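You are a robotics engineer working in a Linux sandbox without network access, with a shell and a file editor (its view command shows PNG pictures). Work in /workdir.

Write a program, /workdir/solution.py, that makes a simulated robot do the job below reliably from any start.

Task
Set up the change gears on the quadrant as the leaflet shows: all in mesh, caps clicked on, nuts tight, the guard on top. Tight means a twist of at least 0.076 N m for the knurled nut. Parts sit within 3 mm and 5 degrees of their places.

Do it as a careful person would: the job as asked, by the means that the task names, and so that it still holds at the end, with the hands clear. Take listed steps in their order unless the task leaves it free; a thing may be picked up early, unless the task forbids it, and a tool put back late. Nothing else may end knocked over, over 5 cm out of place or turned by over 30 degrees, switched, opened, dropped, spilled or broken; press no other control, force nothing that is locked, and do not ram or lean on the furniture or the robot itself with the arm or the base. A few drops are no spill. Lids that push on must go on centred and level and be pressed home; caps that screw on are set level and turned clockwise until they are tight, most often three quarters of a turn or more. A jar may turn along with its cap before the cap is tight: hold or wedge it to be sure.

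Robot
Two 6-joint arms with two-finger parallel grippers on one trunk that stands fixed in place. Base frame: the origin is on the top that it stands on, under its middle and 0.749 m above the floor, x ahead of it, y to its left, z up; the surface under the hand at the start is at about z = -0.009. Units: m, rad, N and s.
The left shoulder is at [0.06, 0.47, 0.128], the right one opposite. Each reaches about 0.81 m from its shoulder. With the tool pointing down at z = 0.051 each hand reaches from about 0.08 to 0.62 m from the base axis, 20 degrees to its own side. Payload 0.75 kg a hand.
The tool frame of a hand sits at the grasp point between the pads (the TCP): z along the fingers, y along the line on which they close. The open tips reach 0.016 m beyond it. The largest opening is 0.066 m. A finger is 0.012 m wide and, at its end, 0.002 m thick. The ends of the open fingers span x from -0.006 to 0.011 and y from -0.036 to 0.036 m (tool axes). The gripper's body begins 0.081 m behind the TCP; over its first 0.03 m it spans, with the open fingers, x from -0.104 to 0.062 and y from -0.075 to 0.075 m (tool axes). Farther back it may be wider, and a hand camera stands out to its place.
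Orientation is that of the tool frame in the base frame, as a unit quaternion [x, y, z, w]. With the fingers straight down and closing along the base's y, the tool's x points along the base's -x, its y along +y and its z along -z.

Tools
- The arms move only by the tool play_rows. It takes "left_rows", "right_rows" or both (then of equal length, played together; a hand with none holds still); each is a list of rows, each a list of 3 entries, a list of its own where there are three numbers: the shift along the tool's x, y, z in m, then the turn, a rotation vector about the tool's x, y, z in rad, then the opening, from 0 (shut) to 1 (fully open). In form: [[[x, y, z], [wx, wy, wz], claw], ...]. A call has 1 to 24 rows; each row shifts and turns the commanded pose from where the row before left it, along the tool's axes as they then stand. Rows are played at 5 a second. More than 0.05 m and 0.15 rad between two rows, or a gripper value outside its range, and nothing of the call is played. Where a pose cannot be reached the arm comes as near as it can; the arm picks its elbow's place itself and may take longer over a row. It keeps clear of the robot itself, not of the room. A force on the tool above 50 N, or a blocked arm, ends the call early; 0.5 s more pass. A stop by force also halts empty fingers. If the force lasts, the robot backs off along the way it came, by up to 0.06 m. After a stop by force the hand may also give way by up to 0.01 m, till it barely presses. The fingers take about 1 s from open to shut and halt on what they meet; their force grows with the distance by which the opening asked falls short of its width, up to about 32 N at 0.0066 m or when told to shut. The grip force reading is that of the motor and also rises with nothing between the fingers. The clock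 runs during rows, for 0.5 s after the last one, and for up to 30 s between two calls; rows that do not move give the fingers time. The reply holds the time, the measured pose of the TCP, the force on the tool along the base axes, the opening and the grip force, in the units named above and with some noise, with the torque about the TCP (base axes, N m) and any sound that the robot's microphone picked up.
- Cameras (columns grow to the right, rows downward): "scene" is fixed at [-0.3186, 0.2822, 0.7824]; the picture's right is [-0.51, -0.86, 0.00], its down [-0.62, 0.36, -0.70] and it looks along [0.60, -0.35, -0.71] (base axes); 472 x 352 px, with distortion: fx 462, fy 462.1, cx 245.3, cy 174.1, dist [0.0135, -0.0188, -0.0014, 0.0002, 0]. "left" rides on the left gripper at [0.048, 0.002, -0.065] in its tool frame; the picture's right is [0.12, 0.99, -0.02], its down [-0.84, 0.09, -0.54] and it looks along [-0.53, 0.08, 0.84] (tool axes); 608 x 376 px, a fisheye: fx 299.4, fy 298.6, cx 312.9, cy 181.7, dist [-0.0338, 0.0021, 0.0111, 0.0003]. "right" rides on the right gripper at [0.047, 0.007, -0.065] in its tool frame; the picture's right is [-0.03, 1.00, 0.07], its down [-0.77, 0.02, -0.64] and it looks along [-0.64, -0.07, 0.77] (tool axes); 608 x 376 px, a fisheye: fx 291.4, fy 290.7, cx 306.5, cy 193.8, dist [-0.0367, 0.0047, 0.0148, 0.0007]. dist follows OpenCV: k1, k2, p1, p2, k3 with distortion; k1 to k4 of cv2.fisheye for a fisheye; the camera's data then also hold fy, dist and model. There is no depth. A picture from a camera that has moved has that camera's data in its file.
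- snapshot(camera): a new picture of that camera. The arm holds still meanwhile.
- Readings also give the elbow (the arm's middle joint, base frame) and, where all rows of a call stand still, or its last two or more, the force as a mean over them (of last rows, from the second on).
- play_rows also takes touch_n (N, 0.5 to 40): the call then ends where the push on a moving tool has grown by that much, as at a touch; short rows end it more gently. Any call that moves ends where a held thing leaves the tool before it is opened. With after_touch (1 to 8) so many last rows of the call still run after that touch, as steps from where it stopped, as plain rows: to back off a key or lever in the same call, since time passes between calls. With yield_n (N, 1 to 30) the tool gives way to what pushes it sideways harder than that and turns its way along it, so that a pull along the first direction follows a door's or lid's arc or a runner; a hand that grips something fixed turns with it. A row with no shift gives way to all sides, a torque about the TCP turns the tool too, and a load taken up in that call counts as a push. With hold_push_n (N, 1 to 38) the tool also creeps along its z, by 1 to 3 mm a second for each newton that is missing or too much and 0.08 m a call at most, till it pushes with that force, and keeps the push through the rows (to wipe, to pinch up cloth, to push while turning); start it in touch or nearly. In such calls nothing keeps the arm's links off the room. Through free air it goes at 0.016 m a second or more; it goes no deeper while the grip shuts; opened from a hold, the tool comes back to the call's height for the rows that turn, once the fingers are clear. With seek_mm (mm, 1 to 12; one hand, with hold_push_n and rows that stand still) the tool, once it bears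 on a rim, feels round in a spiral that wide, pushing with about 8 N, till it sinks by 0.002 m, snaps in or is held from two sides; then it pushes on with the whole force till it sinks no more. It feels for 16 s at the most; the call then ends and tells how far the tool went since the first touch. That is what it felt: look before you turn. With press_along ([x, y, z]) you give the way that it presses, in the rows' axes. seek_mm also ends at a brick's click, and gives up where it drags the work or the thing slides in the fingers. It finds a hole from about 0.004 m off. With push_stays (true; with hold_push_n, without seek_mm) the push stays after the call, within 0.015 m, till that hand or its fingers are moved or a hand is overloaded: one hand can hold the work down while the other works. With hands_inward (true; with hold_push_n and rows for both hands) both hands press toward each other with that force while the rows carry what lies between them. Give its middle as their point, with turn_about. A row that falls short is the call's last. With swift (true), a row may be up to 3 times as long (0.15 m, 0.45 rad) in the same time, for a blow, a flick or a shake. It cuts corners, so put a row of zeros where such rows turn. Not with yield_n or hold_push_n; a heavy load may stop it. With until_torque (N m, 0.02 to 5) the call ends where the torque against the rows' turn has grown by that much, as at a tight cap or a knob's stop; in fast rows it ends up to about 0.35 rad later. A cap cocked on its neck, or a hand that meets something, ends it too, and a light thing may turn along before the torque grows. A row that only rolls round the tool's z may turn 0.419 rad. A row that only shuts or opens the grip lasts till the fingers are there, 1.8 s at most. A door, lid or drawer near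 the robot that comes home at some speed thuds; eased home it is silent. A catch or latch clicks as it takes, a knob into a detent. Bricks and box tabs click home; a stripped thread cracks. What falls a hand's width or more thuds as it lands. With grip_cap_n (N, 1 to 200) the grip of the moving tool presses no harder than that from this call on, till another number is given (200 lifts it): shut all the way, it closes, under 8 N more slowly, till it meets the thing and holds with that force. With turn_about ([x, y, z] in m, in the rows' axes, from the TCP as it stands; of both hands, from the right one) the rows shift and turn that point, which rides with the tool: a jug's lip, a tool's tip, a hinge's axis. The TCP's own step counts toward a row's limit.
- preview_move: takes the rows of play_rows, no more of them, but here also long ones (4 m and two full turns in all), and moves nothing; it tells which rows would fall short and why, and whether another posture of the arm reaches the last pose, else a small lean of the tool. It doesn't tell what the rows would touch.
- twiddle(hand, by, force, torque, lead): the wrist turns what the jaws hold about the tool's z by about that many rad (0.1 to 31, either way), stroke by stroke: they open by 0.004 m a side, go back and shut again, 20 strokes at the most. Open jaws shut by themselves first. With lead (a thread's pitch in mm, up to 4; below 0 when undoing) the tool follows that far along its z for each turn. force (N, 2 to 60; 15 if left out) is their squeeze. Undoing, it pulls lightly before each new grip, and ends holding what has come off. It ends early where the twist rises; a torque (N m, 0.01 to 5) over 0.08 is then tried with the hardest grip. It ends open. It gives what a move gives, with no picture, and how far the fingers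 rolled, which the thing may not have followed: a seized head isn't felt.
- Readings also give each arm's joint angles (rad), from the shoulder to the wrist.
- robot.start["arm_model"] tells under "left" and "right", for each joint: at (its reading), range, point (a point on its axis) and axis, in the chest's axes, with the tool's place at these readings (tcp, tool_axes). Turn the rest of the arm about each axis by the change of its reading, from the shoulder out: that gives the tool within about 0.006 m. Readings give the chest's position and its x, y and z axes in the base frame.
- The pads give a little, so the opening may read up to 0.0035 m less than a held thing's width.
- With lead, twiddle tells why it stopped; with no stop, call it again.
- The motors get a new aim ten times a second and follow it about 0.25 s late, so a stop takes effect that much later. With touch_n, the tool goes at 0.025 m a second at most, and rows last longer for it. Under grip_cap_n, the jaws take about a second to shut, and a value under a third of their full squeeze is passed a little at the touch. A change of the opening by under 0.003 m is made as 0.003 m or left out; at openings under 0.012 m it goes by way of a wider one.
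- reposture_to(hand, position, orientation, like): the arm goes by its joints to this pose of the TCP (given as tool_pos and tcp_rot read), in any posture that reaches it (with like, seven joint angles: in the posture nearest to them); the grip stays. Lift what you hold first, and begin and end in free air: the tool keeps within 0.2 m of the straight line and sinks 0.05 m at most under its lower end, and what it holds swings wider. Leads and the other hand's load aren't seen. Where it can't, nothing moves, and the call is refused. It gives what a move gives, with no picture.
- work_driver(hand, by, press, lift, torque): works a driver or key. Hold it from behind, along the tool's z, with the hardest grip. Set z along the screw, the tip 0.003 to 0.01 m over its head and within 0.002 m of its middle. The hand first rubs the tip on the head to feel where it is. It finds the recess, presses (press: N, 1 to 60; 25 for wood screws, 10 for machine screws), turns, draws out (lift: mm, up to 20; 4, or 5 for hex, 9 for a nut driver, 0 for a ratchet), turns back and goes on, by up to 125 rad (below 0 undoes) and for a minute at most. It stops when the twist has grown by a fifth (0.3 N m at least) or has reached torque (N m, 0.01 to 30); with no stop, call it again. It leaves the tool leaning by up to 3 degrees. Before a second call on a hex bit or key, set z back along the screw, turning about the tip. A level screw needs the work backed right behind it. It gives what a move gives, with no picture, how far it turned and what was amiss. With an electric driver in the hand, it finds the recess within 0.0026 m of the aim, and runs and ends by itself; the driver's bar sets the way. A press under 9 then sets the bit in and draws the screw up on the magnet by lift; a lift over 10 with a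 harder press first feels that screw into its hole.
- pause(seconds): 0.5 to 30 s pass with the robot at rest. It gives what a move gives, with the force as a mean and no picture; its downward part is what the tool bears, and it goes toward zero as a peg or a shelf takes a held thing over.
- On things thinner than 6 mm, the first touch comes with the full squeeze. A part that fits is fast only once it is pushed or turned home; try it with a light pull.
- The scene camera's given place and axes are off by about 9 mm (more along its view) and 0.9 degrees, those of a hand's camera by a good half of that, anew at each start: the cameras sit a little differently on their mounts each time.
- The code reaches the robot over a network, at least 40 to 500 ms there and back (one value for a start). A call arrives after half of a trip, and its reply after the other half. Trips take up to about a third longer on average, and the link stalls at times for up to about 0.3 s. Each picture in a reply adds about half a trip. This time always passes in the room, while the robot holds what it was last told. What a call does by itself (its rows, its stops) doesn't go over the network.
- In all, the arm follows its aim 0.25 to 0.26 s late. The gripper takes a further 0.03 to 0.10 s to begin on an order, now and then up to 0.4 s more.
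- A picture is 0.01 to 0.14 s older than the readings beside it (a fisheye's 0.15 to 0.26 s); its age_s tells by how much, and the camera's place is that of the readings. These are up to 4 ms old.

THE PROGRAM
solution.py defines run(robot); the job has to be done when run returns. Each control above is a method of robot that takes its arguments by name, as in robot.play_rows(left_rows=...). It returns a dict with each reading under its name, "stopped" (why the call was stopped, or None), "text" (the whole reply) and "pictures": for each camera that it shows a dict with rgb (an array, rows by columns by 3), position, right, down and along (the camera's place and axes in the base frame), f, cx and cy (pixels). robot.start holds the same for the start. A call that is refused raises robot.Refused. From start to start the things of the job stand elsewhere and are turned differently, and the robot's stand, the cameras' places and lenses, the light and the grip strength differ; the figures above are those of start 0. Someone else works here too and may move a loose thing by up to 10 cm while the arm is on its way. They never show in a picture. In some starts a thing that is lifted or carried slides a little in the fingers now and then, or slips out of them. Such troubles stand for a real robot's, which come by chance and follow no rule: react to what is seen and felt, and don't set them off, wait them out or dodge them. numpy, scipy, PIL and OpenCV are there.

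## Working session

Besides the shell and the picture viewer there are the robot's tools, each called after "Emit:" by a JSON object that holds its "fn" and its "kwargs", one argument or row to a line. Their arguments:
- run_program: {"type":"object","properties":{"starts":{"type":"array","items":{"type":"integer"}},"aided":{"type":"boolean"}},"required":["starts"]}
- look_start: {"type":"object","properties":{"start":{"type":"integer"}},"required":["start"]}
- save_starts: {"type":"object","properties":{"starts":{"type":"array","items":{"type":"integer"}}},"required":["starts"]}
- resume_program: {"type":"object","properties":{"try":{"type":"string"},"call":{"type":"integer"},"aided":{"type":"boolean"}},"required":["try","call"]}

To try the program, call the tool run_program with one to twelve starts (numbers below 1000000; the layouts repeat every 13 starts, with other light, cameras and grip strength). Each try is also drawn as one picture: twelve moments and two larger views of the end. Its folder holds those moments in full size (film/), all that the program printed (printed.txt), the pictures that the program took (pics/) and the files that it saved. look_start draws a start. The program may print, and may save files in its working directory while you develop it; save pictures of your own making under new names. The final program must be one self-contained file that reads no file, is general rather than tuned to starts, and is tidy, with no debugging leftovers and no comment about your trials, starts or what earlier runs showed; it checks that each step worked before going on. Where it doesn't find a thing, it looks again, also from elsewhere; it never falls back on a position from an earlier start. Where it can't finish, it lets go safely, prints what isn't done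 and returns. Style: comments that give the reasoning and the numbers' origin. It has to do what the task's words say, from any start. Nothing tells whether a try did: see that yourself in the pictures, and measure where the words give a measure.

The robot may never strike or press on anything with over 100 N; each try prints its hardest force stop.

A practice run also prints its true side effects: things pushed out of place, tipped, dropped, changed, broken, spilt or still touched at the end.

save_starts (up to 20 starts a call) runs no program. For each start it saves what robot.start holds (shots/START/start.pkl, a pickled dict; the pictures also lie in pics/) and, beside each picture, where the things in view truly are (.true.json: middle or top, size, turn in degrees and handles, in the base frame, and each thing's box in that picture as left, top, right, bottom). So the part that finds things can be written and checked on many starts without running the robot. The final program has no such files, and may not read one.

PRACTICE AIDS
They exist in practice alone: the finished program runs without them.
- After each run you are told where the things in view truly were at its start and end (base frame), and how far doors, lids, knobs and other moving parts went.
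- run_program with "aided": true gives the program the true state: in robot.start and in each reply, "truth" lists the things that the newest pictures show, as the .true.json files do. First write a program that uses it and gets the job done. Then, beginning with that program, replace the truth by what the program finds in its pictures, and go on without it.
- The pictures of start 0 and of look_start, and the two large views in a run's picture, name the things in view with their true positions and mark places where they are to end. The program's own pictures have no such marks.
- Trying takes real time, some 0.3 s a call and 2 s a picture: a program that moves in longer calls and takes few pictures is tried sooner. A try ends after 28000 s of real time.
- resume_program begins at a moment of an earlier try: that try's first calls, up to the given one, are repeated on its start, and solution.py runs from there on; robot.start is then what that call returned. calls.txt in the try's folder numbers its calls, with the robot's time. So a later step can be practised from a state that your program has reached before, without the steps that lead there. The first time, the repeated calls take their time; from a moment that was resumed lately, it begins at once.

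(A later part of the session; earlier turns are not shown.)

```bash
cd /workdir && ls runs/042_start58 && grep -n -i "click" runs/042_start58/calls.txt | head; sed -n 1,5p runs/042_start58/calls.txt; grep -n "click" src/*.py | head -40
```

```text
calls.txt
film
film.png
pics
printed.txt
solution.py
1 1.2 s play_rows
2 5.8 s play_rows
3 7.0 s play_rows
4 12.2 s play_rows
5 12.4 s preview_move
src/95_job.py:22:# Over their seats stand a cap that hasn't clicked, and a nut that has its six turns of 1 mm to go.
src/95_job.py:182:    def has_clicked(self):
src/95_job.py:183:        return any(sound in arm.heard for arm in self.arms for sound in ("snap", "click"))
src/95_job.py:185:    def click_home(self, cap):
src/95_job.py:188:            if self.has_clicked():
src/95_job.py:201:                    if self.has_clicked() or arm.push > 42:
src/95_job.py:207:        if not self.has_clicked():
src/95_job.py:208:            raise Trouble("no click was heard")
src/95_job.py:257:                    self.click_home(part)
src/95_job.py:276:        print("The gears are set up: the caps clicked on, the nuts tight and the guard on top.")
```

View /workdir/runs/042_start58/film.png

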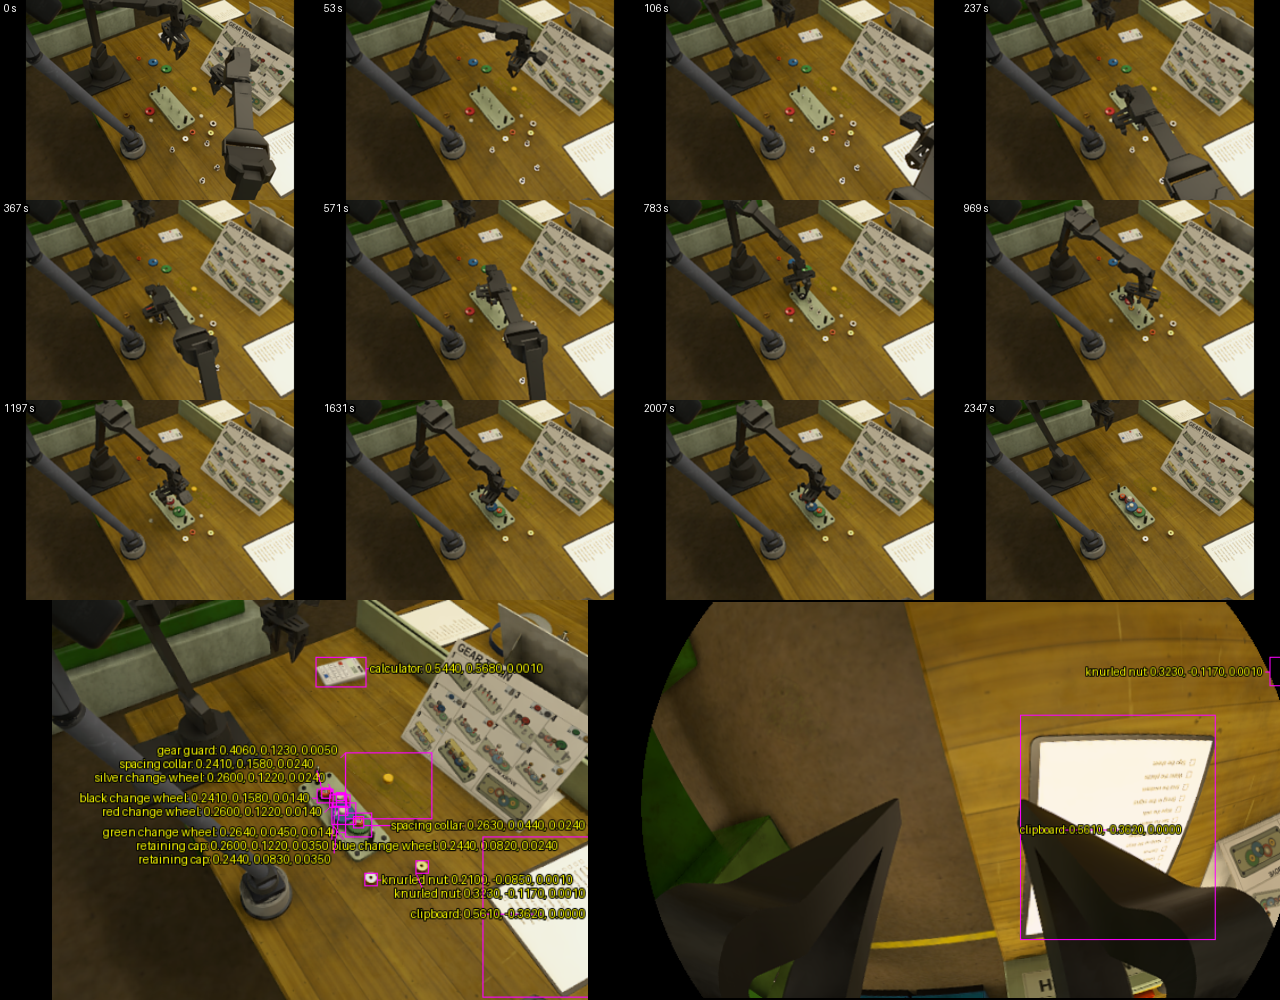

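```bash
cd /workdir && cat src/95_job.py
```

```text
# ------------------------------------------------------------------------------------------------
# The job
# ------------------------------------------------------------------------------------------------

# The leaflet's steps: a part, its stud (counted from the spindle's), the height of its underside
# over the plate in mm, and the wheel that it meshes with.
Step = collections.namedtuple("Step", "kind stud level mate", defaults=[None])
LOWER, UPPER = FLANGE_HEIGHT, FLANGE_HEIGHT + WHEEL_HEIGHT
STEPS = [*(Step(SLEEVE, stud, 0) for stud in range(4)),
         Step(BLACK, 0, LOWER), Step(RED, 1, LOWER, BLACK),
         Step(GOLD, 2, LOWER), Step(GREEN, 3, LOWER, GOLD),
         Step(SILVER, 1, UPPER), Step(BLUE, 2, UPPER, SILVER),
         Step(COLLAR, 0, UPPER), Step(COLLAR, 3, UPPER),
         Step(CAP, 1, SLEEVE_HEIGHT), Step(CAP, 2, SLEEVE_HEIGHT),
         Step(NUT, 0, SLEEVE_HEIGHT), Step(NUT, 3, SLEEVE_HEIGHT),
         Step(GUARD, None, POST_TOP - PLATE_TOP)]

SEATED = 2.5 * MM       # heights are seen to about a millimetre; a part that hangs is 8 mm high
HOVER = 3 * MM
# Over their seats stand a cap that hasn't clicked, and a nut that has its six turns of 1 mm to go.
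PROUD = {CAP: 3 * MM, NUT: 6.5 * MM}
STROKE = 5.2            # rad of the wrist's roll
TIGHT = 0.13            # N m: the 0.076 asked for, with room for the reading's noise


def describe(step):
    return step.kind.name + (" on the posts" if step.stud is None else f" on stud {step.stud + 1}")


def mesh_turn(kind, pose, mate):
    """The least turn of a wheel at this pose that brings its teeth into the gaps of its mate."""
    toward = bearing(mate.pose[:2, 3] - pose[:2, 3])
    return wrap(kind.teeth * (toward - yaw_of(pose))
                + mate.shape.teeth * (toward + np.pi - yaw_of(mate.pose)) - np.pi) / kind.teeth


class Fitter(Retriever):
    """Builds the gear train."""

    def seat(self, step):
        stud = (0, 0) if step.stud is None else STUDS[step.stud]
        return self.quadrant.pose @ shift(*np.r_[stud, PLATE_TOP + step.level] * MM * self.size)

    def key_and_mesh(self, step):
        """Looks at the sleeve's key and the mate's teeth. Gives the seat turned to suit each."""
        wheels = {part.shape: part for part in self.fitted}
        # The black key can't be told from the black wheel, but that wheel shows where it is.
        guide = wheels[BLACK] if step.stud == 0 and BLACK in wheels else self.fitted[step.stud]
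        self.find_key(guide, doubt=0.4)
        keyed = shift(*self.seat(step)[:3, 3]) @ turn(z=yaw_of(guide.pose))
        if not step.mate:
            return keyed, keyed
        self.refit(wheels[step.mate], self.look(self.busy))
        return keyed, keyed @ turn(z=mesh_turn(step.kind, keyed, wheels[step.mate]))

    def bring_over(self, arm, seat, entry):
        """Holds the part just over the height at which it meets what it goes onto."""
        self.travel(arm, raised(seat, entry + 16 * MM) @ inv(arm.grip))
        arm.settle(raised(seat, entry + 9 * MM) @ inv(arm.grip), tries=1)
        self.check_grip(arm)
        arm.settle(raised(seat, entry + HOVER) @ inv(arm.grip))

    def work_down(self, arm, stages, last_rim, swing):
        """Lowers the part through stages, each a turn of its seat and a height over that. From a
        push of some 10 N on it would pivot in the fingers, and no longer slide on a rim; so it
        goes in small steps, and is stirred as soon as it bears on something. Once it is well past
        the last rim, only friction is left, and a firmer push sets it straight."""
        def above():
            say(' down',height*1000,step_between(seat,arm.pose@arm.grip)*1000,arm.push-unloaded) #DEV
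            return (arm.pose @ arm.grip)[2, 3] - seat[2, 3]

        unloaded, height, stirs = arm.push, np.inf, [1.0, 1.0, 0.7, 0.7, 0.4, 0.4]
        for seat, end in stages:
            while height > end - 3 * MM or above() > end + SEATED:
                step, push, trail = (2.4, 12, 8) if above() < last_rim - 4 * MM else (1.4, TOUCH, 4)
                height = min(height, above()) - step * MM
                arm.lower(raised(seat, height) @ inv(arm.grip))
                if arm.push - unloaded < push and above() < height + trail * MM:
                    continue
                if above() < end + SEATED:
                    break
                if not stirs:
                    raise Trouble(f"the {arm.load.shape.name} won't go down")
                height, strength = above() - 0.5 * MM, stirs.pop()
                say('STIR',strength) #DEV
                arm.stir(raised(seat, height) @ inv(arm.grip), seat, (1.5 + 4 * strength) * MM,
                         swing * strength)

    def put_on(self, step):
        """Fetches a part and slides it home. Gives the pose in which it is left."""
        def over_seat(level):
            return (level - step.level) * MM * self.size

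        kind, proud = step.kind, PROUD.get(step.kind, 0)
        if kind.teeth or kind is COLLAR:
            keyed, meshed = self.key_and_mesh(step)
            arm = self.fetch(kind, keyed, 1).arm
            entry, last_rim, swing = over_seat(SLEEVE_HEIGHT), over_seat(KEY_TOP), 16 * DEG
            # A lower wheel meets the key first and turns its sleeve into mesh; an upper one meets
            # its mate's teeth first and turns the mate till the key fits.
            stages = [(keyed, 0)]
            if step.mate and step.level == LOWER:
                stages, last_rim = [(keyed, over_seat(KEY_TOP - 1)), (meshed, 0)], over_seat(UPPER)
            elif step.mate:
                stages.insert(0, (meshed, over_seat(KEY_TOP + 3)))
        else:
            _, arm, _, seat = self.fetch(kind, self.seat(step), 2 * (kind is GUARD))
            if kind is NUT:
                seat = self.wound_back(arm, seat, seat @ inv(arm.grip)) @ arm.grip
            top = PIN_TOP if kind is GUARD else STUD_TOPS[step.stud]
            entry = last_rim = over_seat(top - PLATE_TOP)
            swing, stages = 2 * DEG, [(seat, proud)]
        seat = stages[-1][0]
        for tries_left in (1, 0):
            self.bring_over(arm, stages[0][0], entry)
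            try:
                self.work_down(arm, stages, last_rim, swing)
                self.check_grip(arm, pushed=True)
                if norm(arm.load.pose[:3, 3] - raised(seat, proud)[:3, 3]) < 3.5 * MM:
                    break
                raise Trouble(f"the {kind.name} is seen off its seat")
            except Trouble:
                say('RETRY',sys.exception()) #DEV
                self.jams += tries_left
                if not tries_left or not still_holds(arm):
                    raise
                arm.move(raised(seat, entry + 10 * MM) @ inv(arm.grip), SLOW)
                self.check_grip(arm, pushed=True)
        left = seat @ turn(z=yaw_of(arm.load.pose) - yaw_of(seat))
        if kind is NUT:
            self.turn_nut(arm, seat, raised(seat, proud) @ inv(arm.grip), STROKE, 23)
        self.let_go(arm)
        return left

    def see_on_stud(self, arm, seated):
        """Looks at a part that is held to be at its seat. Gives how clearly it shows, how far above
        the seat, and how it is turned."""
        part, kind, seat, shot = copy.copy(seated), seated.shape, seated.pose, self.look(arm)
        steps = shifts(16 * MM, UP) + 14 * MM * UP
        spread = freedom(0.7 * MM, 3 * MM, 0.02 * (kind is GUARD), yaw_freedom(kind))
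        fits = []
        for share, some in ((1.0, shifts(2 * MM, UP)), (0.9, steps)):
            part.pose = seat
            seek(part, [shot], some, trial_turns(kind), self.others())
            fits.append((share * fit(part, [shot], spread, others=self.others()), part.pose))
        clarity, seen = max(fits, key=lambda pair: pair[0])
        part.pose = seen; record(shot,'stud',part); say('stud',fits[0][0],clarity,step_between(seat,seen)*1000) #DEV
        return clarity, seen[2, 3] - seat[2, 3], yaw_of(seen) - yaw_of(seat)

    def is_seated(self, part):
        """Whether a part shows at its seat. One that hangs above it counts as a loose one again."""
        looks = [self.see_on_stud(self.busy, part)]
        # From one side, an empty seat may look as much like a part (0.3) as a dark wheel does.
        if looks[0][0] < 0.35:
            looks += [self.see_on_stud(self.hover(part, side), part)
                      for side in yaw_of(self.busy.pose) + ROUND[120::120]]
        shows, (_, height, yaw) = np.mean(looks, 0)[0] > 0.25, max(looks)
        part.pose = part.pose @ turn(z=yaw)
        self.last_seen[part.shape] = part.pose[:2, 3]
        self.loose = [other for other in self.loose if not overlap(part, other)]
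        hangs = height > PROUD.get(part.shape, 0) + 3.5 * MM
        if shows and hangs:
            self.loose.append(Thing(part.shape, raised(part.pose, height), part.size))
        return shows and not hangs

    def mount(self, step):
        """Gets a part onto its stud and sees that it is there."""
        part = Thing(step.kind, self.seat(step), self.size)
        # The last try may have left one there, or one that slipped out has fallen into place.
        if norm(self.last_seen.get(step.kind, np.inf) - part.pose[:2, 3]) < 0.02:
            self.hover(part)
            if self.is_seated(part):
                return part
        self.retrieve(step.kind)
        part.pose = self.put_on(step)
        if not self.is_seated(part):
            raise Trouble("it isn't seen in its place")
        return part

    def has_clicked(self):
        return any(sound in arm.heard for arm in self.arms for sound in ("snap", "click"))

    def click_home(self, cap):
        """Presses on the cap with the shut fingertips: a grip would slide at the force it needs."""
        for _ in range(3):
            if self.has_clicked():
                return
            arm = self.hover(cap)
            arm.set_fingers(0.0)
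            self.look(arm)
            touch = arm.pose
            touch[:3, 3] += cap.point([0, 0, CAP.height]) - apply(touch, [PAD_X, 0, TIP_Z])
            arm.settle(raised(touch, PROUD[CAP] + 4 * MM), 1 * MM, 2 * MM)
            with contextlib.suppress(Trouble):
                # The arm gives about 1.6 N for each millimetre; a cap takes up to 32 N.
                for depth in np.arange(2, 30, 3) * MM:
                    arm.lower(raised(touch, -depth))
                    say('press',depth*1000,step_between(touch,arm.pose)[:3]*1000,arm.reply[arm.side + "_wrist_force"]) #DEV
                    if self.has_clicked() or arm.push > 42:
                        break
            arm.move(raised(touch, 8 * MM), SLOW)
            arm.opening = FULL_GAP
            arm.fly(raised(touch, VIEW_HEIGHT), GENTLE)
            self.see_on_stud(arm, cap) #DEV
        if not self.has_clicked():
            raise Trouble("no click was heard")

    def turn_nut(self, arm, seat, hand, angle, rows):
        """Turns the gripped nut clockwise under a light push. True if it ran up tight."""
        poses = [swung(raised(hand, -2.5 * MM), seat, -a) for a in np.linspace(0, angle, rows)]
        try:
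            arm.follow(poses + poses[-1:], swift=True, until_torque=TIGHT)
        except Trouble:
            if "torque" not in str(arm.reply["stopped"]):
                raise
            return True
        finally: say('stroke',arm.q[5],apply(inv(arm.pose),seat[:3,3])*1000,arm.gap*1000) #DEV
        return False

    def wound_back(self, arm, seat, hand):
        """The pose swung about the seat so that the wrist has a whole stroke before it."""
        return swung(hand, seat, SIDE[arm.side] * arm.joints(hand)[5] + STROKE / 2)

    def tighten(self, nut):
        """Runs a nut down stroke by stroke. Where it stops, a short slow turn proves the twist,
        with the nut in the middle of the pads: pads that slip long walk off it and loosen it."""
        arm, seat, stopped = self.busy, nut.pose, False
        arm.opening = opening_for(nut)
        hand = self.wound_back(arm, seat, seat @ hands_round(nut, 0.0)[0])
        for _ in range(18):
            arm.roll_to(arm.joints(hand)[5])
            clarity, height, _ = self.see_on_stud(arm, nut)
            if clarity < SEEN:
                raise Trouble("the nut is no longer on its stud")
            proving = stopped and height < SEATED
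            grip = raised(hand, height) @ shift(x=-3 * MM * proving)
            arm.settle(grip, 1 * MM, 2 * MM)
            arm.set_fingers(0.0)
            stopped = self.turn_nut(arm, seat, grip, *((0.3, 10) if proving else (STROKE, 23)))
            arm.set_fingers(opening_for(nut))
            if proving and stopped:
                arm.fly(raised(arm.pose, VIEW_HEIGHT), GENTLE)
                return
        raise Trouble("the nut doesn't come tight")

    def carry_out(self, step):
        """Does a step, with new tries where it fails."""
        self.jams = 0
        for arm in self.arms:
            arm.heard = ""
        for _ in range(10):
            try:
                part = self.mount(step)
                if step.kind is CAP:
                    self.click_home(part)
                if step.kind is NUT:
                    self.tighten(part)
                self.fitted.append(part)
                del self.last_seen[step.kind]
                return
            except Trouble as trouble:
                print(f"{describe(step)}: {trouble}")
                say('TROUBLE',trouble); checkpoint(self,'trouble') #DEV
                self.recover()
        raise Trouble("ten tries of a step failed")


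def run(robot):
    fitter = Fitter(robot)
    try:
        fitter.survey()
        for step in STEPS:
            fitter.carry_out(step)
        print("The gears are set up: the caps clicked on, the nuts tight and the guard on top.")
    except Trouble as trouble:
        left = ", ".join(describe(step) for step in STEPS[len(fitter.fitted):])
        print(f"Giving up, as {trouble}. Not done: {left}.")
    try:
        fitter.park()
    except Trouble as trouble:
        print(f"The hand is not back at its rest: {trouble}")
```

```bash
cd /workdir && ls src; grep -n "heard" src/*.py; cat dev/full.py dev/one.py; cat mk fin
```

```text
10_geometry.py
20_pictures.py
30_shapes.py
35_parts.py
40_bench.py
50_calibration.py
60_finding.py
62_fallen.py
70_arm.py
80_workshop.py
85_plans.py
90_handling.py
92_retrieving.py
95_job.py
src/70_arm.py:37:        self.heard = ""
src/70_arm.py:51:        self.heard += str(reply.get("heard", ""))
src/95_job.py:183:        return any(sound in arm.heard for arm in self.arms for sound in ("snap", "click"))
src/95_job.py:208:            raise Trouble("no click was heard")
src/95_job.py:252:            arm.heard = ""
def main(robot,w):
    global W
    if not w: W=w=Fitter(robot); w.survey(); dump(w,'survey.pkl'); w.shots=None; checkpoint(w); say([(p.shape.name[:4],round(float(p.clarity),2)) for p in w.loose],w.size)
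    else:
        for k,v in dict(last_seen=w.__dict__.get('lost_at',{}),tours=1,jams=0,failures=0).items(): w.__dict__.setdefault(k,v)
        if not hasattr(w,'wood'):
            w.wood=np.uint8(w.grain.weight>0); ck=min(glob.glob('/workdir/runs/%s*/ck*.pkl'%RESUME[0]),key=lambda f:int(f.split('ck')[-1][:-4]))
            for column in itertools.chain(*map(columns_of, load(ck).loose)): cv2.circle(w.wood, (to_cells(column[:2]) - w.grain.low)[::-1], to_cells(column[2] + 6 * MM), 1, -1)
        if open(glob.glob('/workdir/runs/%s*/trace.txt'%RESUME[0])[0]).read().count('%d CHECKPOINT trouble'%RESUME[1]): W=w; w.recover()
    W=w
    for step in STEPS[len(w.fitted):][:globals().get('LIMIT',99)]:
        say('STEP',describe(step)); w.carry_out(step); checkpoint(w)
    w.park(); print('DONE')
LIMIT=1
def main(robot,w):
    global W
    if not w: W=w=Fitter(robot); w.survey(); dump(w,'survey.pkl'); w.shots=None; checkpoint(w); say([(p.shape.name[:4],round(float(p.clarity),2)) for p in w.loose],w.size)
    else:
        for k,v in dict(last_seen=w.__dict__.get('lost_at',{}),tours=1,jams=0,failures=0).items(): w.__dict__.setdefault(k,v)
        if not hasattr(w,'wood'):
            w.wood=np.uint8(w.grain.weight>0); ck=min(glob.glob('/workdir/runs/%s*/ck*.pkl'%RESUME[0]),key=lambda f:int(f.split('ck')[-1][:-4]))
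            for column in itertools.chain(*map(columns_of, load(ck).loose)): cv2.circle(w.wood, (to_cells(column[:2]) - w.grain.low)[::-1], to_cells(column[2] + 6 * MM), 1, -1)
        if open(glob.glob('/workdir/runs/%s*/trace.txt'%RESUME[0])[0]).read().count('%d CHECKPOINT trouble'%RESUME[1]): W=w; w.recover()
    W=w
    for step in STEPS[len(w.fitted):][:globals().get('LIMIT',99)]:
        say('STEP',describe(step)); w.carry_out(step); checkpoint(w)
    w.park(); print('DONE')
#!/bin/bash
# usage: mk experiment.py [run call]...
cd /workdir; f=$1; shift; r=""; while [ -n "$1" ]; do r="$r('$1',$2),"; shift; shift; done
(cat src/[0-9]*.py dev/harness.py; if [ -n "$r" ]; then echo "RESUME=[$r]"; else echo RESUME=None; fi; cat $f) > solution.py; python -m py_compile solution.py
#!/bin/bash
cd /workdir; cat src/[0-9]*.py | grep -v '#DEV' > solution.py; python -m py_compile solution.py; wc solution.py; grep -n 'say(\|record(\|checkpoint' solution.py
```

```bash
cd /workdir && cat src/70_arm.py; cat dev/harness.py
```

```text
# ------------------------------------------------------------------------------------------------
# Moving an arm
# ------------------------------------------------------------------------------------------------

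FULL_GAP = 0.066
FAST, GENTLE, SLOW = 0.03, 0.015, 0.004     # m a row; a row lasts 0.2 s
TURN_LEVER = 0.24                           # a turn counts as a shift at this radius
# The joints' ranges, less room for the motors to lead them; an elbow that is straighter than this
# follows its aim poorly.
JOINT_LOW = np.array([-2.9, -1.7, 0.5, -1.0, 0.35, -2.85])
JOINT_HIGH = np.array([2.9, 1.17, 3.0, 1.0, 2.15, 2.85])
# A joint that turns back sticks for up to 20 mm of the hand's aim. So where it matters, the joints
# always arrive in one sense: that in which they run as the hand comes down, after this run-up.
RUN_UP = np.array([4, 9, 9, 0, -18, 0]) / 1000
ARRIVAL = np.sign(RUN_UP)
BIAS_LIMIT = np.repeat([12 * MM, 2 * DEG], 3)


def lag(q, sense):
    """By how much the joints come to rest off their aims after running in this sense (1 or -1
    each): they sag and they stick, the shoulder the more the farther out the hand is."""
    lever = UPPER_ARM * np.sin(q[1] + CRANK) + FOREARM * np.sin(q[1] + q[2])
    sag = np.array([0, 41 * lever - 5, 5.5, 0, 3.4, 0])
    friction = np.array([2.6, 23 * lever + 2, 7, 3, 3.7, 3])
    return (sag - sense * friction) / 1000


class Arm:
    """One arm. q are its joints' readings and aim is what its motors were last told."""

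    def __init__(self, robot, side):
        self.robot, self.side = robot, side
        self.calibration = Calibration(side, robot.start)
        self.play = np.zeros(len(PLAY_SPREAD))
        self.heard = ""
        self.note(robot.start)
        # At the start the hand is told to point straight down and has sagged at the shoulder.
        sagged = np.clip(self.q[[1, 2, 4]].sum() - np.pi, 0, 0.03)
        self.aim = inverse(side, shift(*forward(side, self.q - sagged * np.array(
            [0, 0.65, 0.1, 0, 0.25, 0]))[:3, 3]) @ DOWN)
        self.bias = np.zeros(6)
        self.opening = FULL_GAP
        self.load = self.grip = None    # the part in the hand, and its pose in the tool frame

    def note(self, reply):
        self.q = read_joints(self.side, reply)
        self.gap = reply[self.side + "_finger_gap"]
        self.push = reply[self.side + "_wrist_force"][2]
        self.heard += str(reply.get("heard", ""))
        self.reply = reply

    @property
    def pose(self):
        return self.calibration.hand(self.q, self.play)

    def joints(self, pose):
        return self.calibration.joints(pose, self.play)

    def reaches(self, pose):
        q = self.joints(pose)
        return bool(np.all((JOINT_LOW < q) & (q < JOINT_HIGH)))

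    def rows(self, aims, start):
        poses = [forward(self.side, q) for q in (start, *aims)]
        steps = [inv(old) @ new for old, new in zip(poses, poses[1:])]
        return {self.side + "_rows": [[step[:3, 3].tolist(), rotvec(step).tolist(),
                                       float(np.clip(self.opening / FULL_GAP, 0, 1))]
                                      for step in steps]}

    def run(self, aims, **options):
        """Tells the motors these aims, one a row."""
        for first in range(0, len(aims), 24):
            some = aims[first:first + 24]
            try:
                self.note(self.robot.play_rows(**self.rows(some, self.aim), **options))
            except self.robot.Refused as refusal:
                raise Trouble(f"the robot refused a move: {refusal}") from refusal
            if self.reply["stopped"] or "out of reach" in self.reply["text"]:
                self.aim, self.bias = self.q, np.zeros(6)   # the robot goes on from where it stands
                raise Trouble(self.reply["stopped"] or f"a pose is out of the {self.side} reach")
            self.aim = some[-1]

    def way(self, start, end, shares):
        """Joint angles at these shares of a way that swings round the shoulder, and along which
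        the hand's height and its distance from the shoulder change evenly."""
        ends = [forward(self.side, q)[:3, 3] - shoulder(self.side) for q in (start, end)]
        first, last = np.array([(bearing(place), norm(place[:2]), place[2]) for place in ends])
        aims = []
        for share in shares:
            pose = forward(self.side, start + share * (end - start))
            angle, out, up = first + share * (last - first)
            pose[:3, 3] = shoulder(self.side) + [out * np.cos(angle), out * np.sin(angle), up]
            aims.append(inverse(self.side, pose))
        return aims

    def length(self, start, end):
        poses = [forward(self.side, q) for q in self.way(start, end, np.linspace(0, 1, 7))]
        steps = np.array([step_between(old, new) for old, new in zip(poses, poses[1:])])
        return 6 * (norm(steps.reshape(-1, 2, 3), axis=2) * [1, TURN_LEVER]).max()

    def glide(self, start, end, stride, **options):
        """Leads the aim from start to end, speeding up and slowing down over two rows, and lets
        the arm come to rest. Jerks would shift the play in its joints."""
        ramp = [0.25, 0.65] if stride > SLOW else []
        speeds = ramp + [1] * max(1, int(self.length(start, end) / stride + 1 - 2 * sum(ramp)))
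        speeds += ramp[::-1] + [0]
        lead_in = np.linspace(self.aim, start, int(self.length(self.aim, start) / GENTLE + 1.9))
        self.run([*lead_in[1:], *self.way(start, end, np.cumsum(speeds) / sum(speeds))], **options)

    def aim_for(self, q, sense):
        return inverse(self.side, nudged(forward(self.side, q - lag(q, sense)), self.bias))

    def drive(self, goal, stride):
        """Moves the joints. Each aim first takes up its joint's friction, so all start together."""
        sense = np.clip((goal - self.q) / 0.004, -1, 1)
        self.glide(self.aim_for(self.q, sense), self.aim_for(goal, sense), stride)

    def move(self, pose, stride=FAST):
        """Moves the hand to a pose of the bench frame, or as near as what it touches lets it."""
        self.drive(self.joints(pose), stride)

    def lower(self, pose, **options):
        """Goes on down to a pose from where the hand has settled."""
        self.glide(self.aim, self.aim_for(self.joints(pose), ARRIVAL), SLOW, **options)

    def learn(self, pose, share=0.7):
        """Makes up in the next moves for what the hand, in free air, has ended off this pose.
        Turns under a degree are left: the robot follows such small ones only by jumps."""
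        miss = step_between(self.pose, pose)
        miss[3:] *= norm(miss[3:]) > 1 * DEG
        self.bias = np.clip(self.bias + share * miss, -BIAS_LIMIT, BIAS_LIMIT)
        return miss

    def fly(self, pose, stride=FAST):
        self.move(pose, stride)
        self.learn(pose)

    def settle(self, pose, aside=0.5 * MM, up=1.2 * MM, tries=6):
        """Comes down to a pose in free air, and again while the hand ends off it. Up to 2 mm of a
        miss are chance, so less and less is made up for."""
        bias, goal, misses = self.bias, self.joints(pose), [0.0]
        for count in range(tries):
            if count or np.any((goal - self.q) * ARRIVAL < abs(RUN_UP) / 4):
                self.drive(goal - RUN_UP, SLOW)
            self.lower(pose)
            misses.append(norm(step_between(self.pose, pose)[:3]))
            sure = misses[-1] > (4 if count else 1.5) * MM
            miss = self.learn(pose, 0.8 if sure else 1 / (2 + count / 2))
            say('  settle',count,miss*1000) #DEV
            near = norm(miss[:2]) < aside * (1 + count / 5) and abs(miss[2]) < up
            if near and not miss[3:].any():
                break
            if min(misses[-2:]) > 5 * MM:
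                self.bias = bias
                raise Trouble(f"the {self.side} hand stays {misses[-1] / MM:.0f} mm off its aim")

    def follow(self, poses, **options):
        """Leads the settled hand through poses, one a row."""
        self.run([self.aim_for(self.joints(pose), ARRIVAL) for pose in poses], **options)

    def stir(self, pose, axis, radius, swing):
        """Leads the hand twice round a pose, and rocks it about the z axis of another pose, so that
        a part that bears on a rim drops in as it passes its place. The wrist does the circling,
        as it sticks least."""
        poses, wrist = [], shift(z=-WRIST_TO_TCP)
        for row in range(1, 23):
            strength, phase = min(1, row / 8, max(0, 21 - row) / 4), row * np.pi / 3.5
            lean = strength * radius / WRIST_TO_TCP * np.array([np.cos(phase), np.sin(phase)])
            poses.append(swung(pose, axis, strength * swing * np.sin(0.45 * phase))
                         @ wrist @ turn(*lean) @ inv(wrist))
        self.follow(poses)

    def roll_to(self, angle):
        """Rolls the wrist alone, which may go 0.419 rad a row."""
        angles = np.linspace(self.aim[5], angle, int(abs(angle - self.aim[5]) / 0.4) + 2)
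        self.run([np.r_[self.aim[:5], a] for a in (*angles[1:], angle)])

    def has_room(self, poses):
        """Whether the robot would let the hand pass through these poses, clear of its own body."""
        stations = [self.aim] + [self.aim_for(self.joints(pose), ARRIVAL) for pose in poses]
        legs = list(zip(stations, stations[1:]))
        lengths = np.array([self.length(*leg) for leg in legs])
        counts = 1 + lengths // max(FAST, lengths.sum() / (24 - len(legs)))
        aims = [aim for leg, count in zip(legs, counts)
                for aim in self.way(*leg, np.arange(1, count + 1) / count)]
        try:
            return "short" not in self.robot.preview_move(**self.rows(aims, self.aim))["text"]
        except self.robot.Refused:
            return False

    def set_fingers(self, opening, **options):
        self.opening = opening
        self.run([self.aim] * 3, **options)

    def shoot(self):
        data = self.robot.snapshot(camera=self.side)["pictures"][self.side]
        return Shot(data, self.calibration, self.q, self.gap, self.play)


# ======================= development harness (not part of the final program) =======================
import pickle, time, os, sys, glob, traceback
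np.set_printoptions(suppress=True,linewidth=200,precision=2)
class Proxy:
    def __init__(s,robot,n0=0): s.r=robot; s.n=n0; s.start=robot.start; s.Refused=robot.Refused; s.log=[]; s.t=robot.start['time_s']; s.truth=robot.start.get('truth')
    def __getattr__(s,name):
        f=getattr(s.r,name)
        def call(**kw):
            s.n+=1
            r=f(**kw); s.t=r.get('time_s',s.t); s.truth=r.get('truth')
            extra=[l for l in r['text'].split('\n') if not l.startswith(('left_','right_','chest','time','left joints','right joints','stops so far','every row','picture'))]
            if extra and name!='snapshot': say(' !',name,' / '.join(extra)[:90 if name=='preview_move' else 400])
            s.log.append((s.n,name,kw,{k:v for k,v in r.items() if k not in('pictures','text')}))
            return r
        return call
def say(*a):
    with open('trace.txt','a') as f: print(PX.n,*[round(x,2) if isinstance(x,(float,np.floating)) else x for x in a],file=f)
def _names(): return {id(v):k for k,v in globals().items() if isinstance(v,Shape) or (isinstance(v,type) and v.__module__==Shape.__module__)}
def dump(obj,f,light=False):
    N=_names()
    class P(pickle.Pickler):
        def persistent_id(s,o): return 'PX' if o is PX else N.get(id(o))
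        def reducer_override(s,o):
            if isinstance(o,Picture): return object.__new__,(type(o),),{k:v for k,v in o.__dict__.items() if k not in (('edges','tinted','rgb','clear') if light else ('edges','tinted'))}
            return NotImplemented
    with open(f,'wb') as h: P(h).dump(obj)
def load(f):
    class U(pickle.Unpickler):
        def persistent_load(s,k): return globals().get(k)
    return U(open(f,'rb')).load()
def checkpoint(w,tag=''): dump(w,'ck%d.pkl'%PX.n); say('CHECKPOINT',tag,'t=%.0f'%PX.t)
REC=[]
def record(shot,tag,*things):
    shot=copy.copy(shot); [shot.__dict__.pop(k,0) for k in ('edges','tinted','rgb','clear')]
    REC.append((PX.n,shot.n,tag,shot,[Thing(t.shape,t.pose.copy(),t.size) for t in things]))
_shoot=Arm.shoot
def _sh(self):
    x=_shoot(self); x.n=PX.n; x.truth=PX.truth; return x
Arm.shoot=_sh
def run(robot):
    global PX,RESUME
    if isinstance(RESUME,list):
        RESUME=min(RESUME,key=lambda r:abs([e[3]['time_s'] for e in pickle.load(open(glob.glob('/workdir/runs/%s*/log.pkl'%r[0])[0],'rb')) if e[0]<=r[1] and 'time_s' in e[3]][-1]-robot.start['time_s']))
    PX=Proxy(robot,RESUME[1] if RESUME else 0); t=time.time()
    try:
        w=load(glob.glob('/workdir/runs/%s*/ck%d.pkl'%RESUME)[0]) if RESUME else None
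        main(PX,w)
    except Exception:
        say(traceback.format_exc()[-700:]); print(traceback.format_exc()[-200:])
        if globals().get("W"): checkpoint(W,"crash")
    finally:
        pickle.dump(PX.log,open('log.pkl','wb')); dump(REC,'rec.pkl',True); print('calls',PX.n,'real %.0f cpu %.0f mem %d'%(time.time()-t,time.process_time(),__import__('resource').getrusage(0).ru_maxrss/1000))
```

```bash
cd /workdir && awk '$2>1380 && $2<1750' runs/042_start58/calls.txt | awk '{printf "%s:%s:%s ", $1,$2,substr($4,1,4); for(i=5;i<=NF;i++) printf "%s ",$i}' | fold -w 200; echo; grep -v "play_rows$\|snapshot$\|preview_move$" runs/042_start58/calls.txt | head -30
```

```text
896:1381.5:play 897:1387.0:play 898:1389.2:play 899:1390.2:play 900:1392.0:play 901:1392.2:snap 902:1393.9:play 903:1395.6:play 904:1396.7:play 905:1397.8:play 906:1398.9:play 907:1400.0:play 908:1401
.1:play 909:1402.2:play 910:1403.3:play 911:1403.5:snap 912:1405.2:play 913:1407.1:play 914:1409.4:play 915:1409.6:snap 916:1410.7:prev 917:1411.0:prev 918:1413.5:play 919:1415.6:play 920:1415.8:snap 
921:1418.2:play 922:1418.4:snap 923:1419.9:play 924:1421.4:play 925:1423.1:play 926:1424.4:play 927:1424.6:snap 928:1426.3:play 929:1428.4:play 930:1428.6:snap 931:1429.2:prev 932:1431.3:play 933:1433
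.8:play 934:1435.2:play 935:1436.9:play 936:1437.0:snap 937:1438.7:play 938:1440.2:play 939:1442.2:play 940:1443.7:play 941:1445.6:play 942:1447.1:play 943:1449.0:play 944:1450.5:play 945:1452.4:play 
946:1453.5:play 947:1454.6:play 948:1455.7:play 949:1456.9:play 950:1458.0:play 951:1459.2:play 952:1460.3:play 953:1460.5:snap 954:1462.2:play 955:1463.7:play 956:1465.8:play 957:1466.2:snap 958:1467
.0:prev 959:1467.3:prev 960:1469.4:play 961:1471.5:play 962:1473.6:play 963:1473.8:snap 964:1476.1:play 965:1477.4:play 966:1479.0:play 967:1480.7:play 968:1482.6:play 969:1483.4:prev 970:1483.7:prev 
971:1486.4:play 972:1488.5:play 973:1488.7:snap 974:1491.2:play 975:1491.4:snap 976:1493.2:play 977:1494.8:play 978:1496.0:play 979:1496.2:snap 980:1497.9:play 981:1500.2:play 982:1500.4:snap 983:1501
.0:prev 984:1503.1:play 985:1505.8:play 986:1507.7:play 987:1507.9:snap 988:1509.7:play 989:1511.2:play 990:1513.3:play 991:1514.4:play 992:1515.5:play 993:1516.6:play 994:1517.7:play 995:1522.8:play 
996:1523.9:play 997:1525.0:play 998:1526.2:play 999:1526.3:snap 1000:1528.0:play 1001:1529.5:play 1002:1531.6:play 1003:1531.8:snap 1004:1532.6:prev 1005:1532.9:prev 1006:1535.0:play 1007:1537.1:play 
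1008:1539.2:play 1009:1539.4:snap 1010:1541.7:play 1011:1543.0:play 1012:1544.5:play 1013:1545.7:play 1014:1546.8:play 1015:1547.9:play 1016:1549.0:play 1017:1550.1:play 1018:1551.2:play 1019:1552.4:p
lay 1020:1553.9:play 1021:1556.0:play 1022:1556.5:prev 1023:1556.8:prev 1024:1558.9:play 1025:1561.0:play 1026:1563.1:play 1027:1563.2:snap 1028:1565.8:play 1029:1567.3:play 1030:1569.2:play 1031:1570
.7:play 1032:1572.4:play 1033:1573.9:play 1034:1575.0:play 1035:1576.2:play 1036:1577.4:play 1037:1578.5:play 1038:1579.7:play 1039:1580.8:play 1040:1582.5:play 1041:1584.6:play 1042:1585.2:prev 1043:
1585.4:prev 1044:1587.5:play 1045:1589.7:play 1046:1591.8:play 1047:1591.9:snap 1048:1594.3:play 1049:1595.8:play 1050:1596.9:play 1051:1598.0:play 1052:1599.1:play 1053:1600.2:play 1054:1601.3:play 1
055:1602.5:play 1056:1604.0:play 1057:1605.5:play 1058:1607.6:play 1059:1609.7:play 1060:1610.3:prev 1061:1610.5:prev 1062:1612.6:play 1063:1614.7:play 1064:1614.9:snap 1065:1615.7:prev 1066:1616.0:pr
ev 1067:1618.1:play 1068:1620.2:play 1069:1620.4:snap 1070:1622.9:play 1071:1624.2:play 1072:1625.7:play 1073:1626.8:play 1074:1627.9:play 1075:1629.0:play 1076:1630.2:play 1077:1631.3:play 1078:1632.
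4:play 1079:1634.1:play 1080:1636.2:play 1081:1636.7:prev 1082:1637.0:prev 1083:1639.1:play 1084:1641.2:play 1085:1643.3:play 1086:1643.5:snap 1087:1645.7:play 1088:1647.0:play 1089:1648.5:play 1090:1
650.6:play 1091:1652.1:play 1092:1653.2:play 1093:1654.3:play 1094:1655.5:play 1095:1656.6:play 1096:1657.7:play 1097:1658.8:play 1098:1659.9:play 1099:1661.8:play 1100:1663.9:play 1101:1664.5:prev 11
02:1664.7:prev 1103:1666.8:play 1104:1668.9:play 1105:1671.0:play 1106:1671.2:snap 1107:1673.4:play 1108:1674.7:play 1109:1676.2:play 1110:1678.3:play 1111:1679.8:play 1112:1680.9:play 1113:1682.0:pla
y 1114:1683.1:play 1115:1684.3:play 1116:1685.4:play 1117:1686.5:play 1118:1688.2:play 1119:1690.3:play 1120:1692.4:play 1121:1693.0:prev 1122:1693.2:prev 1123:1695.3:play 1124:1697.5:play 1125:1697.7
:snap 1126:1698.5:prev 1127:1698.8:prev 1128:1700.9:play 1129:1703.0:play 1130:1703.2:snap 1131:1705.5:play 1132:1706.8:play 1133:1708.3:play 1134:1710.4:play 1135:1711.9:play 1136:1714.0:play 1137:17
15.7:play 1138:1717.8:play 1139:1719.3:play 1140:1720.5:play 1141:1721.6:play 1142:1722.7:play 1143:1723.8:play 1144:1724.9:play 1145:1726.0:play 1146:1727.7:play 1147:1730.0:play 1148:1730.6:prev 114
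9:1730.8:prev 1150:1733.0:play 1151:1735.1:play 1152:1737.2:play 1153:1737.4:snap 1154:1739.7:play 1155:1741.0:play 1156:1742.5:play 1157:1743.6:play 1158:1744.8:play 1159:1745.9:play 1160:1747.0:play
 1161:1748.1:play 1162:1749.2:play 
```

```bash
cd /workdir && cp solution.py /tmp/final_042.py && cat > solution.py <<'E'
def run(robot):
    s=robot.start
    print([k for k in s]); print(s['text']); print([ (t.get('name'),t.get('middle')) for t in (s.get('truth') or []) if 'cap' in str(t)][:3] if isinstance(s.get('truth'),list) else str(s.get('truth'))[:1500])
E
```

```text
(no output)
```

Emit:
{"fn": "resume_program", "kwargs": {
  "try": "042_start58",
  "call": 999,
  "aided": true
}}

```text
start 58: the program ran to its end; ended at 1527 s after 0 calls; force stops 0; side effects: train cap0 is still touched; picture: runs/043_start58/film.png
truly, at the start (base frame, m): black change wheel middle [0.032, 0.089, -0.004], turned -148.0 degrees; red change wheel middle [0.152, 0.128, -0.004], turned -105.0 degrees; gold change wheel middle [0.048, 0.165, -0.004], turned 135.0 degrees; green change wheel middle [0.37, 0.331, -0.004], turned -81.0 degrees; silver change wheel middle [0.368, -0.081, -0.004], turned 40.0 degrees; blue change wheel middle [0.333, 0.415, -0.004], turned 96.0 degrees; keyed sleeve middle [0.25, -0.251, 0.003], turned -88.0 degrees; keyed sleeve middle [0.169, -0.263, 0.003], turned -148.0 degrees; keyed sleeve middle [0.137, -0.095, 0.003], turned -103.0 degrees; keyed sleeve middle [0.282, -0.146, 0.003], turned 92.0 degrees; spacing collar middle [0.278, 0.485, -0.004], turned -31.0 degrees; spacing collar middle [0.261, -0.068, -0.004], turned 179.0 degrees; gear guard middle [0.406, 0.123, 0.005], turned -76.0 degrees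; knurled nut middle [0.21, -0.085, 0.001], turned 24.0 degrees; retaining cap middle [0.347, -0.019, -0.004], turned -117.0 degrees; knurled nut middle [0.323, -0.117, 0.001], turned -90.0 degrees
truly, at the end (base frame, m): black change wheel middle [0.241, 0.158, 0.014], turned -75.0 degrees; red change wheel middle [0.26, 0.122, 0.014], turned -72.0 degrees; green change wheel middle [0.264, 0.045, 0.014], turned -134.0 degrees; silver change wheel middle [0.26, 0.122, 0.024], turned -78.0 degrees; blue change wheel middle [0.244, 0.082, 0.024], turned -112.0 degrees; keyed sleeve middle [0.263, 0.045, 0.017], turned -136.0 degrees; keyed sleeve middle [0.241, 0.158, 0.017], turned -76.0 degrees; spacing collar middle [0.263, 0.044, 0.024], turned -138.0 degrees; spacing collar middle [0.241, 0.158, 0.024], turned -75.0 degrees; gear guard middle [0.406, 0.123, 0.005], turned -76.0 degrees; knurled nut middle [0.21, -0.085, 0.001], turned 24.0 degrees; retaining cap middle [0.244, 0.083, 0.035], turned -124.0 degrees; knurled nut middle [0.323, -0.117, 0.001], turned -90.0 degrees; retaining cap middle [0.26, 0.122, 0.035], turned -58.0 degrees; clipboard middle [0.561, -0.362, 0.0], turned -95.0 degrees; leaflet middle [0.65, 0.052, 0.118], turned -83.0 degrees
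['stopped', 'text', 'time_s', 'left_tool_pos', 'left_tcp_rot', 'left_wrist_force', 'left_torque', 'left_finger_gap', 'left_grasp_force', 'left_joint angles', 'left_elbow', 'right_tool_pos', 'right_tcp_rot', 'right_wrist_force', 'right_torque', 'right_finger_gap', 'right_grasp_force', 'right_joint angles', 'right_elbow', 'chest position', 'chest axes', 'heard', 'taken', 'truth', 'pictures', 'arm_model']
taken
[('retaining cap', None)]
```

```bash
cd /workdir && cat > solution.py <<'E'
def run(robot):
    print(robot.start['heard'])
    r=robot.preview_move(left_rows=[[[0,0,0],[0,0,0],0]]); print(list(r))
    r=robot.snapshot(camera='scene'); print(list(r))
E
grep -n "robot\." src/*.py
```

```text
src/10_geometry.py:112:# Link lengths from the joints' points in robot.start["arm_model"]. The upper arm is cranked: the
src/70_arm.py:35:        self.calibration = Calibration(side, robot.start)
src/70_arm.py:38:        self.note(robot.start)
src/70_arm.py:77:                self.note(self.robot.play_rows(**self.rows(some, self.aim), **options))
src/70_arm.py:78:            except self.robot.Refused as refusal:
src/70_arm.py:189:            return "short" not in self.robot.preview_move(**self.rows(aims, self.aim))["text"]
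src/70_arm.py:190:        except self.robot.Refused:
src/70_arm.py:198:        data = self.robot.snapshot(camera=self.side)["pictures"][self.side]
```

Emit:
{"fn": "resume_program", "kwargs": {
  "try": "042_start58",
  "call": 999
}}

```text
start 58: the program ran to its end; ended at 1527 s after 2 calls; force stops 0; side effects: train cap0 is still touched; picture: runs/044_start58/film.png
truly, at the start (base frame, m): black change wheel middle [0.032, 0.089, -0.004], turned -148.0 degrees; red change wheel middle [0.152, 0.128, -0.004], turned -105.0 degrees; gold change wheel middle [0.048, 0.165, -0.004], turned 135.0 degrees; green change wheel middle [0.37, 0.331, -0.004], turned -81.0 degrees; silver change wheel middle [0.368, -0.081, -0.004], turned 40.0 degrees; blue change wheel middle [0.333, 0.415, -0.004], turned 96.0 degrees; keyed sleeve middle [0.25, -0.251, 0.003], turned -88.0 degrees; keyed sleeve middle [0.169, -0.263, 0.003], turned -148.0 degrees; keyed sleeve middle [0.137, -0.095, 0.003], turned -103.0 degrees; keyed sleeve middle [0.282, -0.146, 0.003], turned 92.0 degrees; spacing collar middle [0.278, 0.485, -0.004], turned -31.0 degrees; spacing collar middle [0.261, -0.068, -0.004], turned 179.0 degrees; gear guard middle [0.406, 0.123, 0.005], turned -76.0 degrees; knurled nut middle [0.21, -0.085, 0.001], turned 24.0 degrees; retaining cap middle [0.347, -0.019, -0.004], turned -117.0 degrees; knurled nut middle [0.323, -0.117, 0.001], turned -90.0 degrees
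truly, at the end (base frame, m): black change wheel middle [0.241, 0.158, 0.014], turned -75.0 degrees; red change wheel middle [0.26, 0.122, 0.014], turned -72.0 degrees; green change wheel middle [0.264, 0.045, 0.014], turned -134.0 degrees; silver change wheel middle [0.26, 0.122, 0.024], turned -78.0 degrees; blue change wheel middle [0.244, 0.082, 0.024], turned -112.0 degrees; keyed sleeve middle [0.263, 0.045, 0.017], turned -136.0 degrees; keyed sleeve middle [0.241, 0.158, 0.017], turned -76.0 degrees; spacing collar middle [0.263, 0.044, 0.024], turned -138.0 degrees; spacing collar middle [0.241, 0.158, 0.024], turned -75.0 degrees; gear guard middle [0.406, 0.123, 0.005], turned -76.0 degrees; knurled nut middle [0.21, -0.085, 0.001], turned 24.0 degrees; retaining cap middle [0.244, 0.083, 0.035], turned -124.0 degrees; knurled nut middle [0.323, -0.117, 0.001], turned -90.0 degrees; retaining cap middle [0.26, 0.122, 0.035], turned -58.0 degrees; clipboard middle [0.561, -0.362, 0.0], turned -95.0 degrees; leaflet middle [0.65, 0.052, 0.118], turned -83.0 degrees
snap
['stopped', 'text', 'every row is in reach', 'pictures']
['stopped', 'text', 'taken', 'pictures']
```

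```bash
cd /workdir && for d in runs/03[5-9]_* runs/04[01]_*; do [ -f $d/trace.txt ] || continue; echo "== $d"; awk '/STEP cap/{p=1; printf "\n"} /STEP nut/{p=0} p&&/ stud /&&!/STEP/{gsub(/[\[\]]/," "); printf "z=%.1f(%.2f) ", $7,$4} p&&/heard|snap/{printf "CLICK "} p&&/ press /{printf "p"}' $d/trace.txt; echo; done 2>/dev/null | grep -v '^$' | head -90
```

```text
== runs/035_start25
== runs/036_start26
z=2.1(0.51) pppppCLICK pz=0.4(0.54) 
z=2.4(0.68) ppppCLICK pz=1.1(0.68) 
== runs/036_start27
z=2.6(0.45) ppppCLICK pz=0.6(0.53) 
z=2.3(0.71) pppCLICK pz=1.1(0.70) 
== runs/036_start29
z=1.2(0.49) pCLICK pz=1.2(0.48) 
z=-0.9(0.12) 
== runs/036_start31
CLICK z=1.3(0.49) 
CLICK z=1.0(0.68) 
== runs/036_start37
z=1.5(0.66) CLICK pz=0.8(0.62) 
z=-2.0(0.11) CLICK z=1.1(0.69) 
== runs/037_start29
z=-1.4(0.10) CLICK z=1.2(0.65) 
== runs/040_start103
z=2.6(0.56) pCLICK pz=0.8(0.49) 
z=2.6(0.66) CLICK pz=1.2(0.69) 
== runs/040_start105
z=2.3(0.53) pCLICK pz=0.8(0.51) 
z=2.4(0.69) CLICK pz=1.1(0.71) 
== runs/040_start35
z=2.2(0.39) ppCLICK pz=1.2(0.40) 
z=1.6(0.66) CLICK pz=1.1(0.68) 
== runs/040_start52
z=2.4(0.34) z=2.4(0.48) z=2.1(0.34) ppppCLICK pz=0.6(0.41) 
z=2.5(0.61) ppppCLICK pz=1.1(0.60) 
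== runs/040_start54
z=3.0(0.62) ppppCLICK pz=0.1(0.58) 
z=2.5(0.60) pppCLICK pz=1.0(0.61) 
== runs/041_start101
z=2.3(0.51) ppppCLICK pz=0.1(0.46) 
z=2.4(0.62) ppppCLICK pz=0.8(0.62) 
== runs/041_start109
z=2.4(0.58) pCLICK pz=0.8(0.52) 
CLICK z=0.8(0.67) 
== runs/041_start111
z=1.7(0.57) ppppCLICK pz=0.8(0.49) 
z=2.3(0.66) pppppCLICK pz=1.4(0.66) 
== runs/041_start112
z=1.6(0.51) pCLICK pz=1.4(0.54) 
CLICK z=0.9(0.59) 
== runs/041_start19
z=2.7(0.41) ppCLICK pz=1.0(0.44) 
z=2.4(0.64) pppCLICK pz=1.4(0.62) 
```

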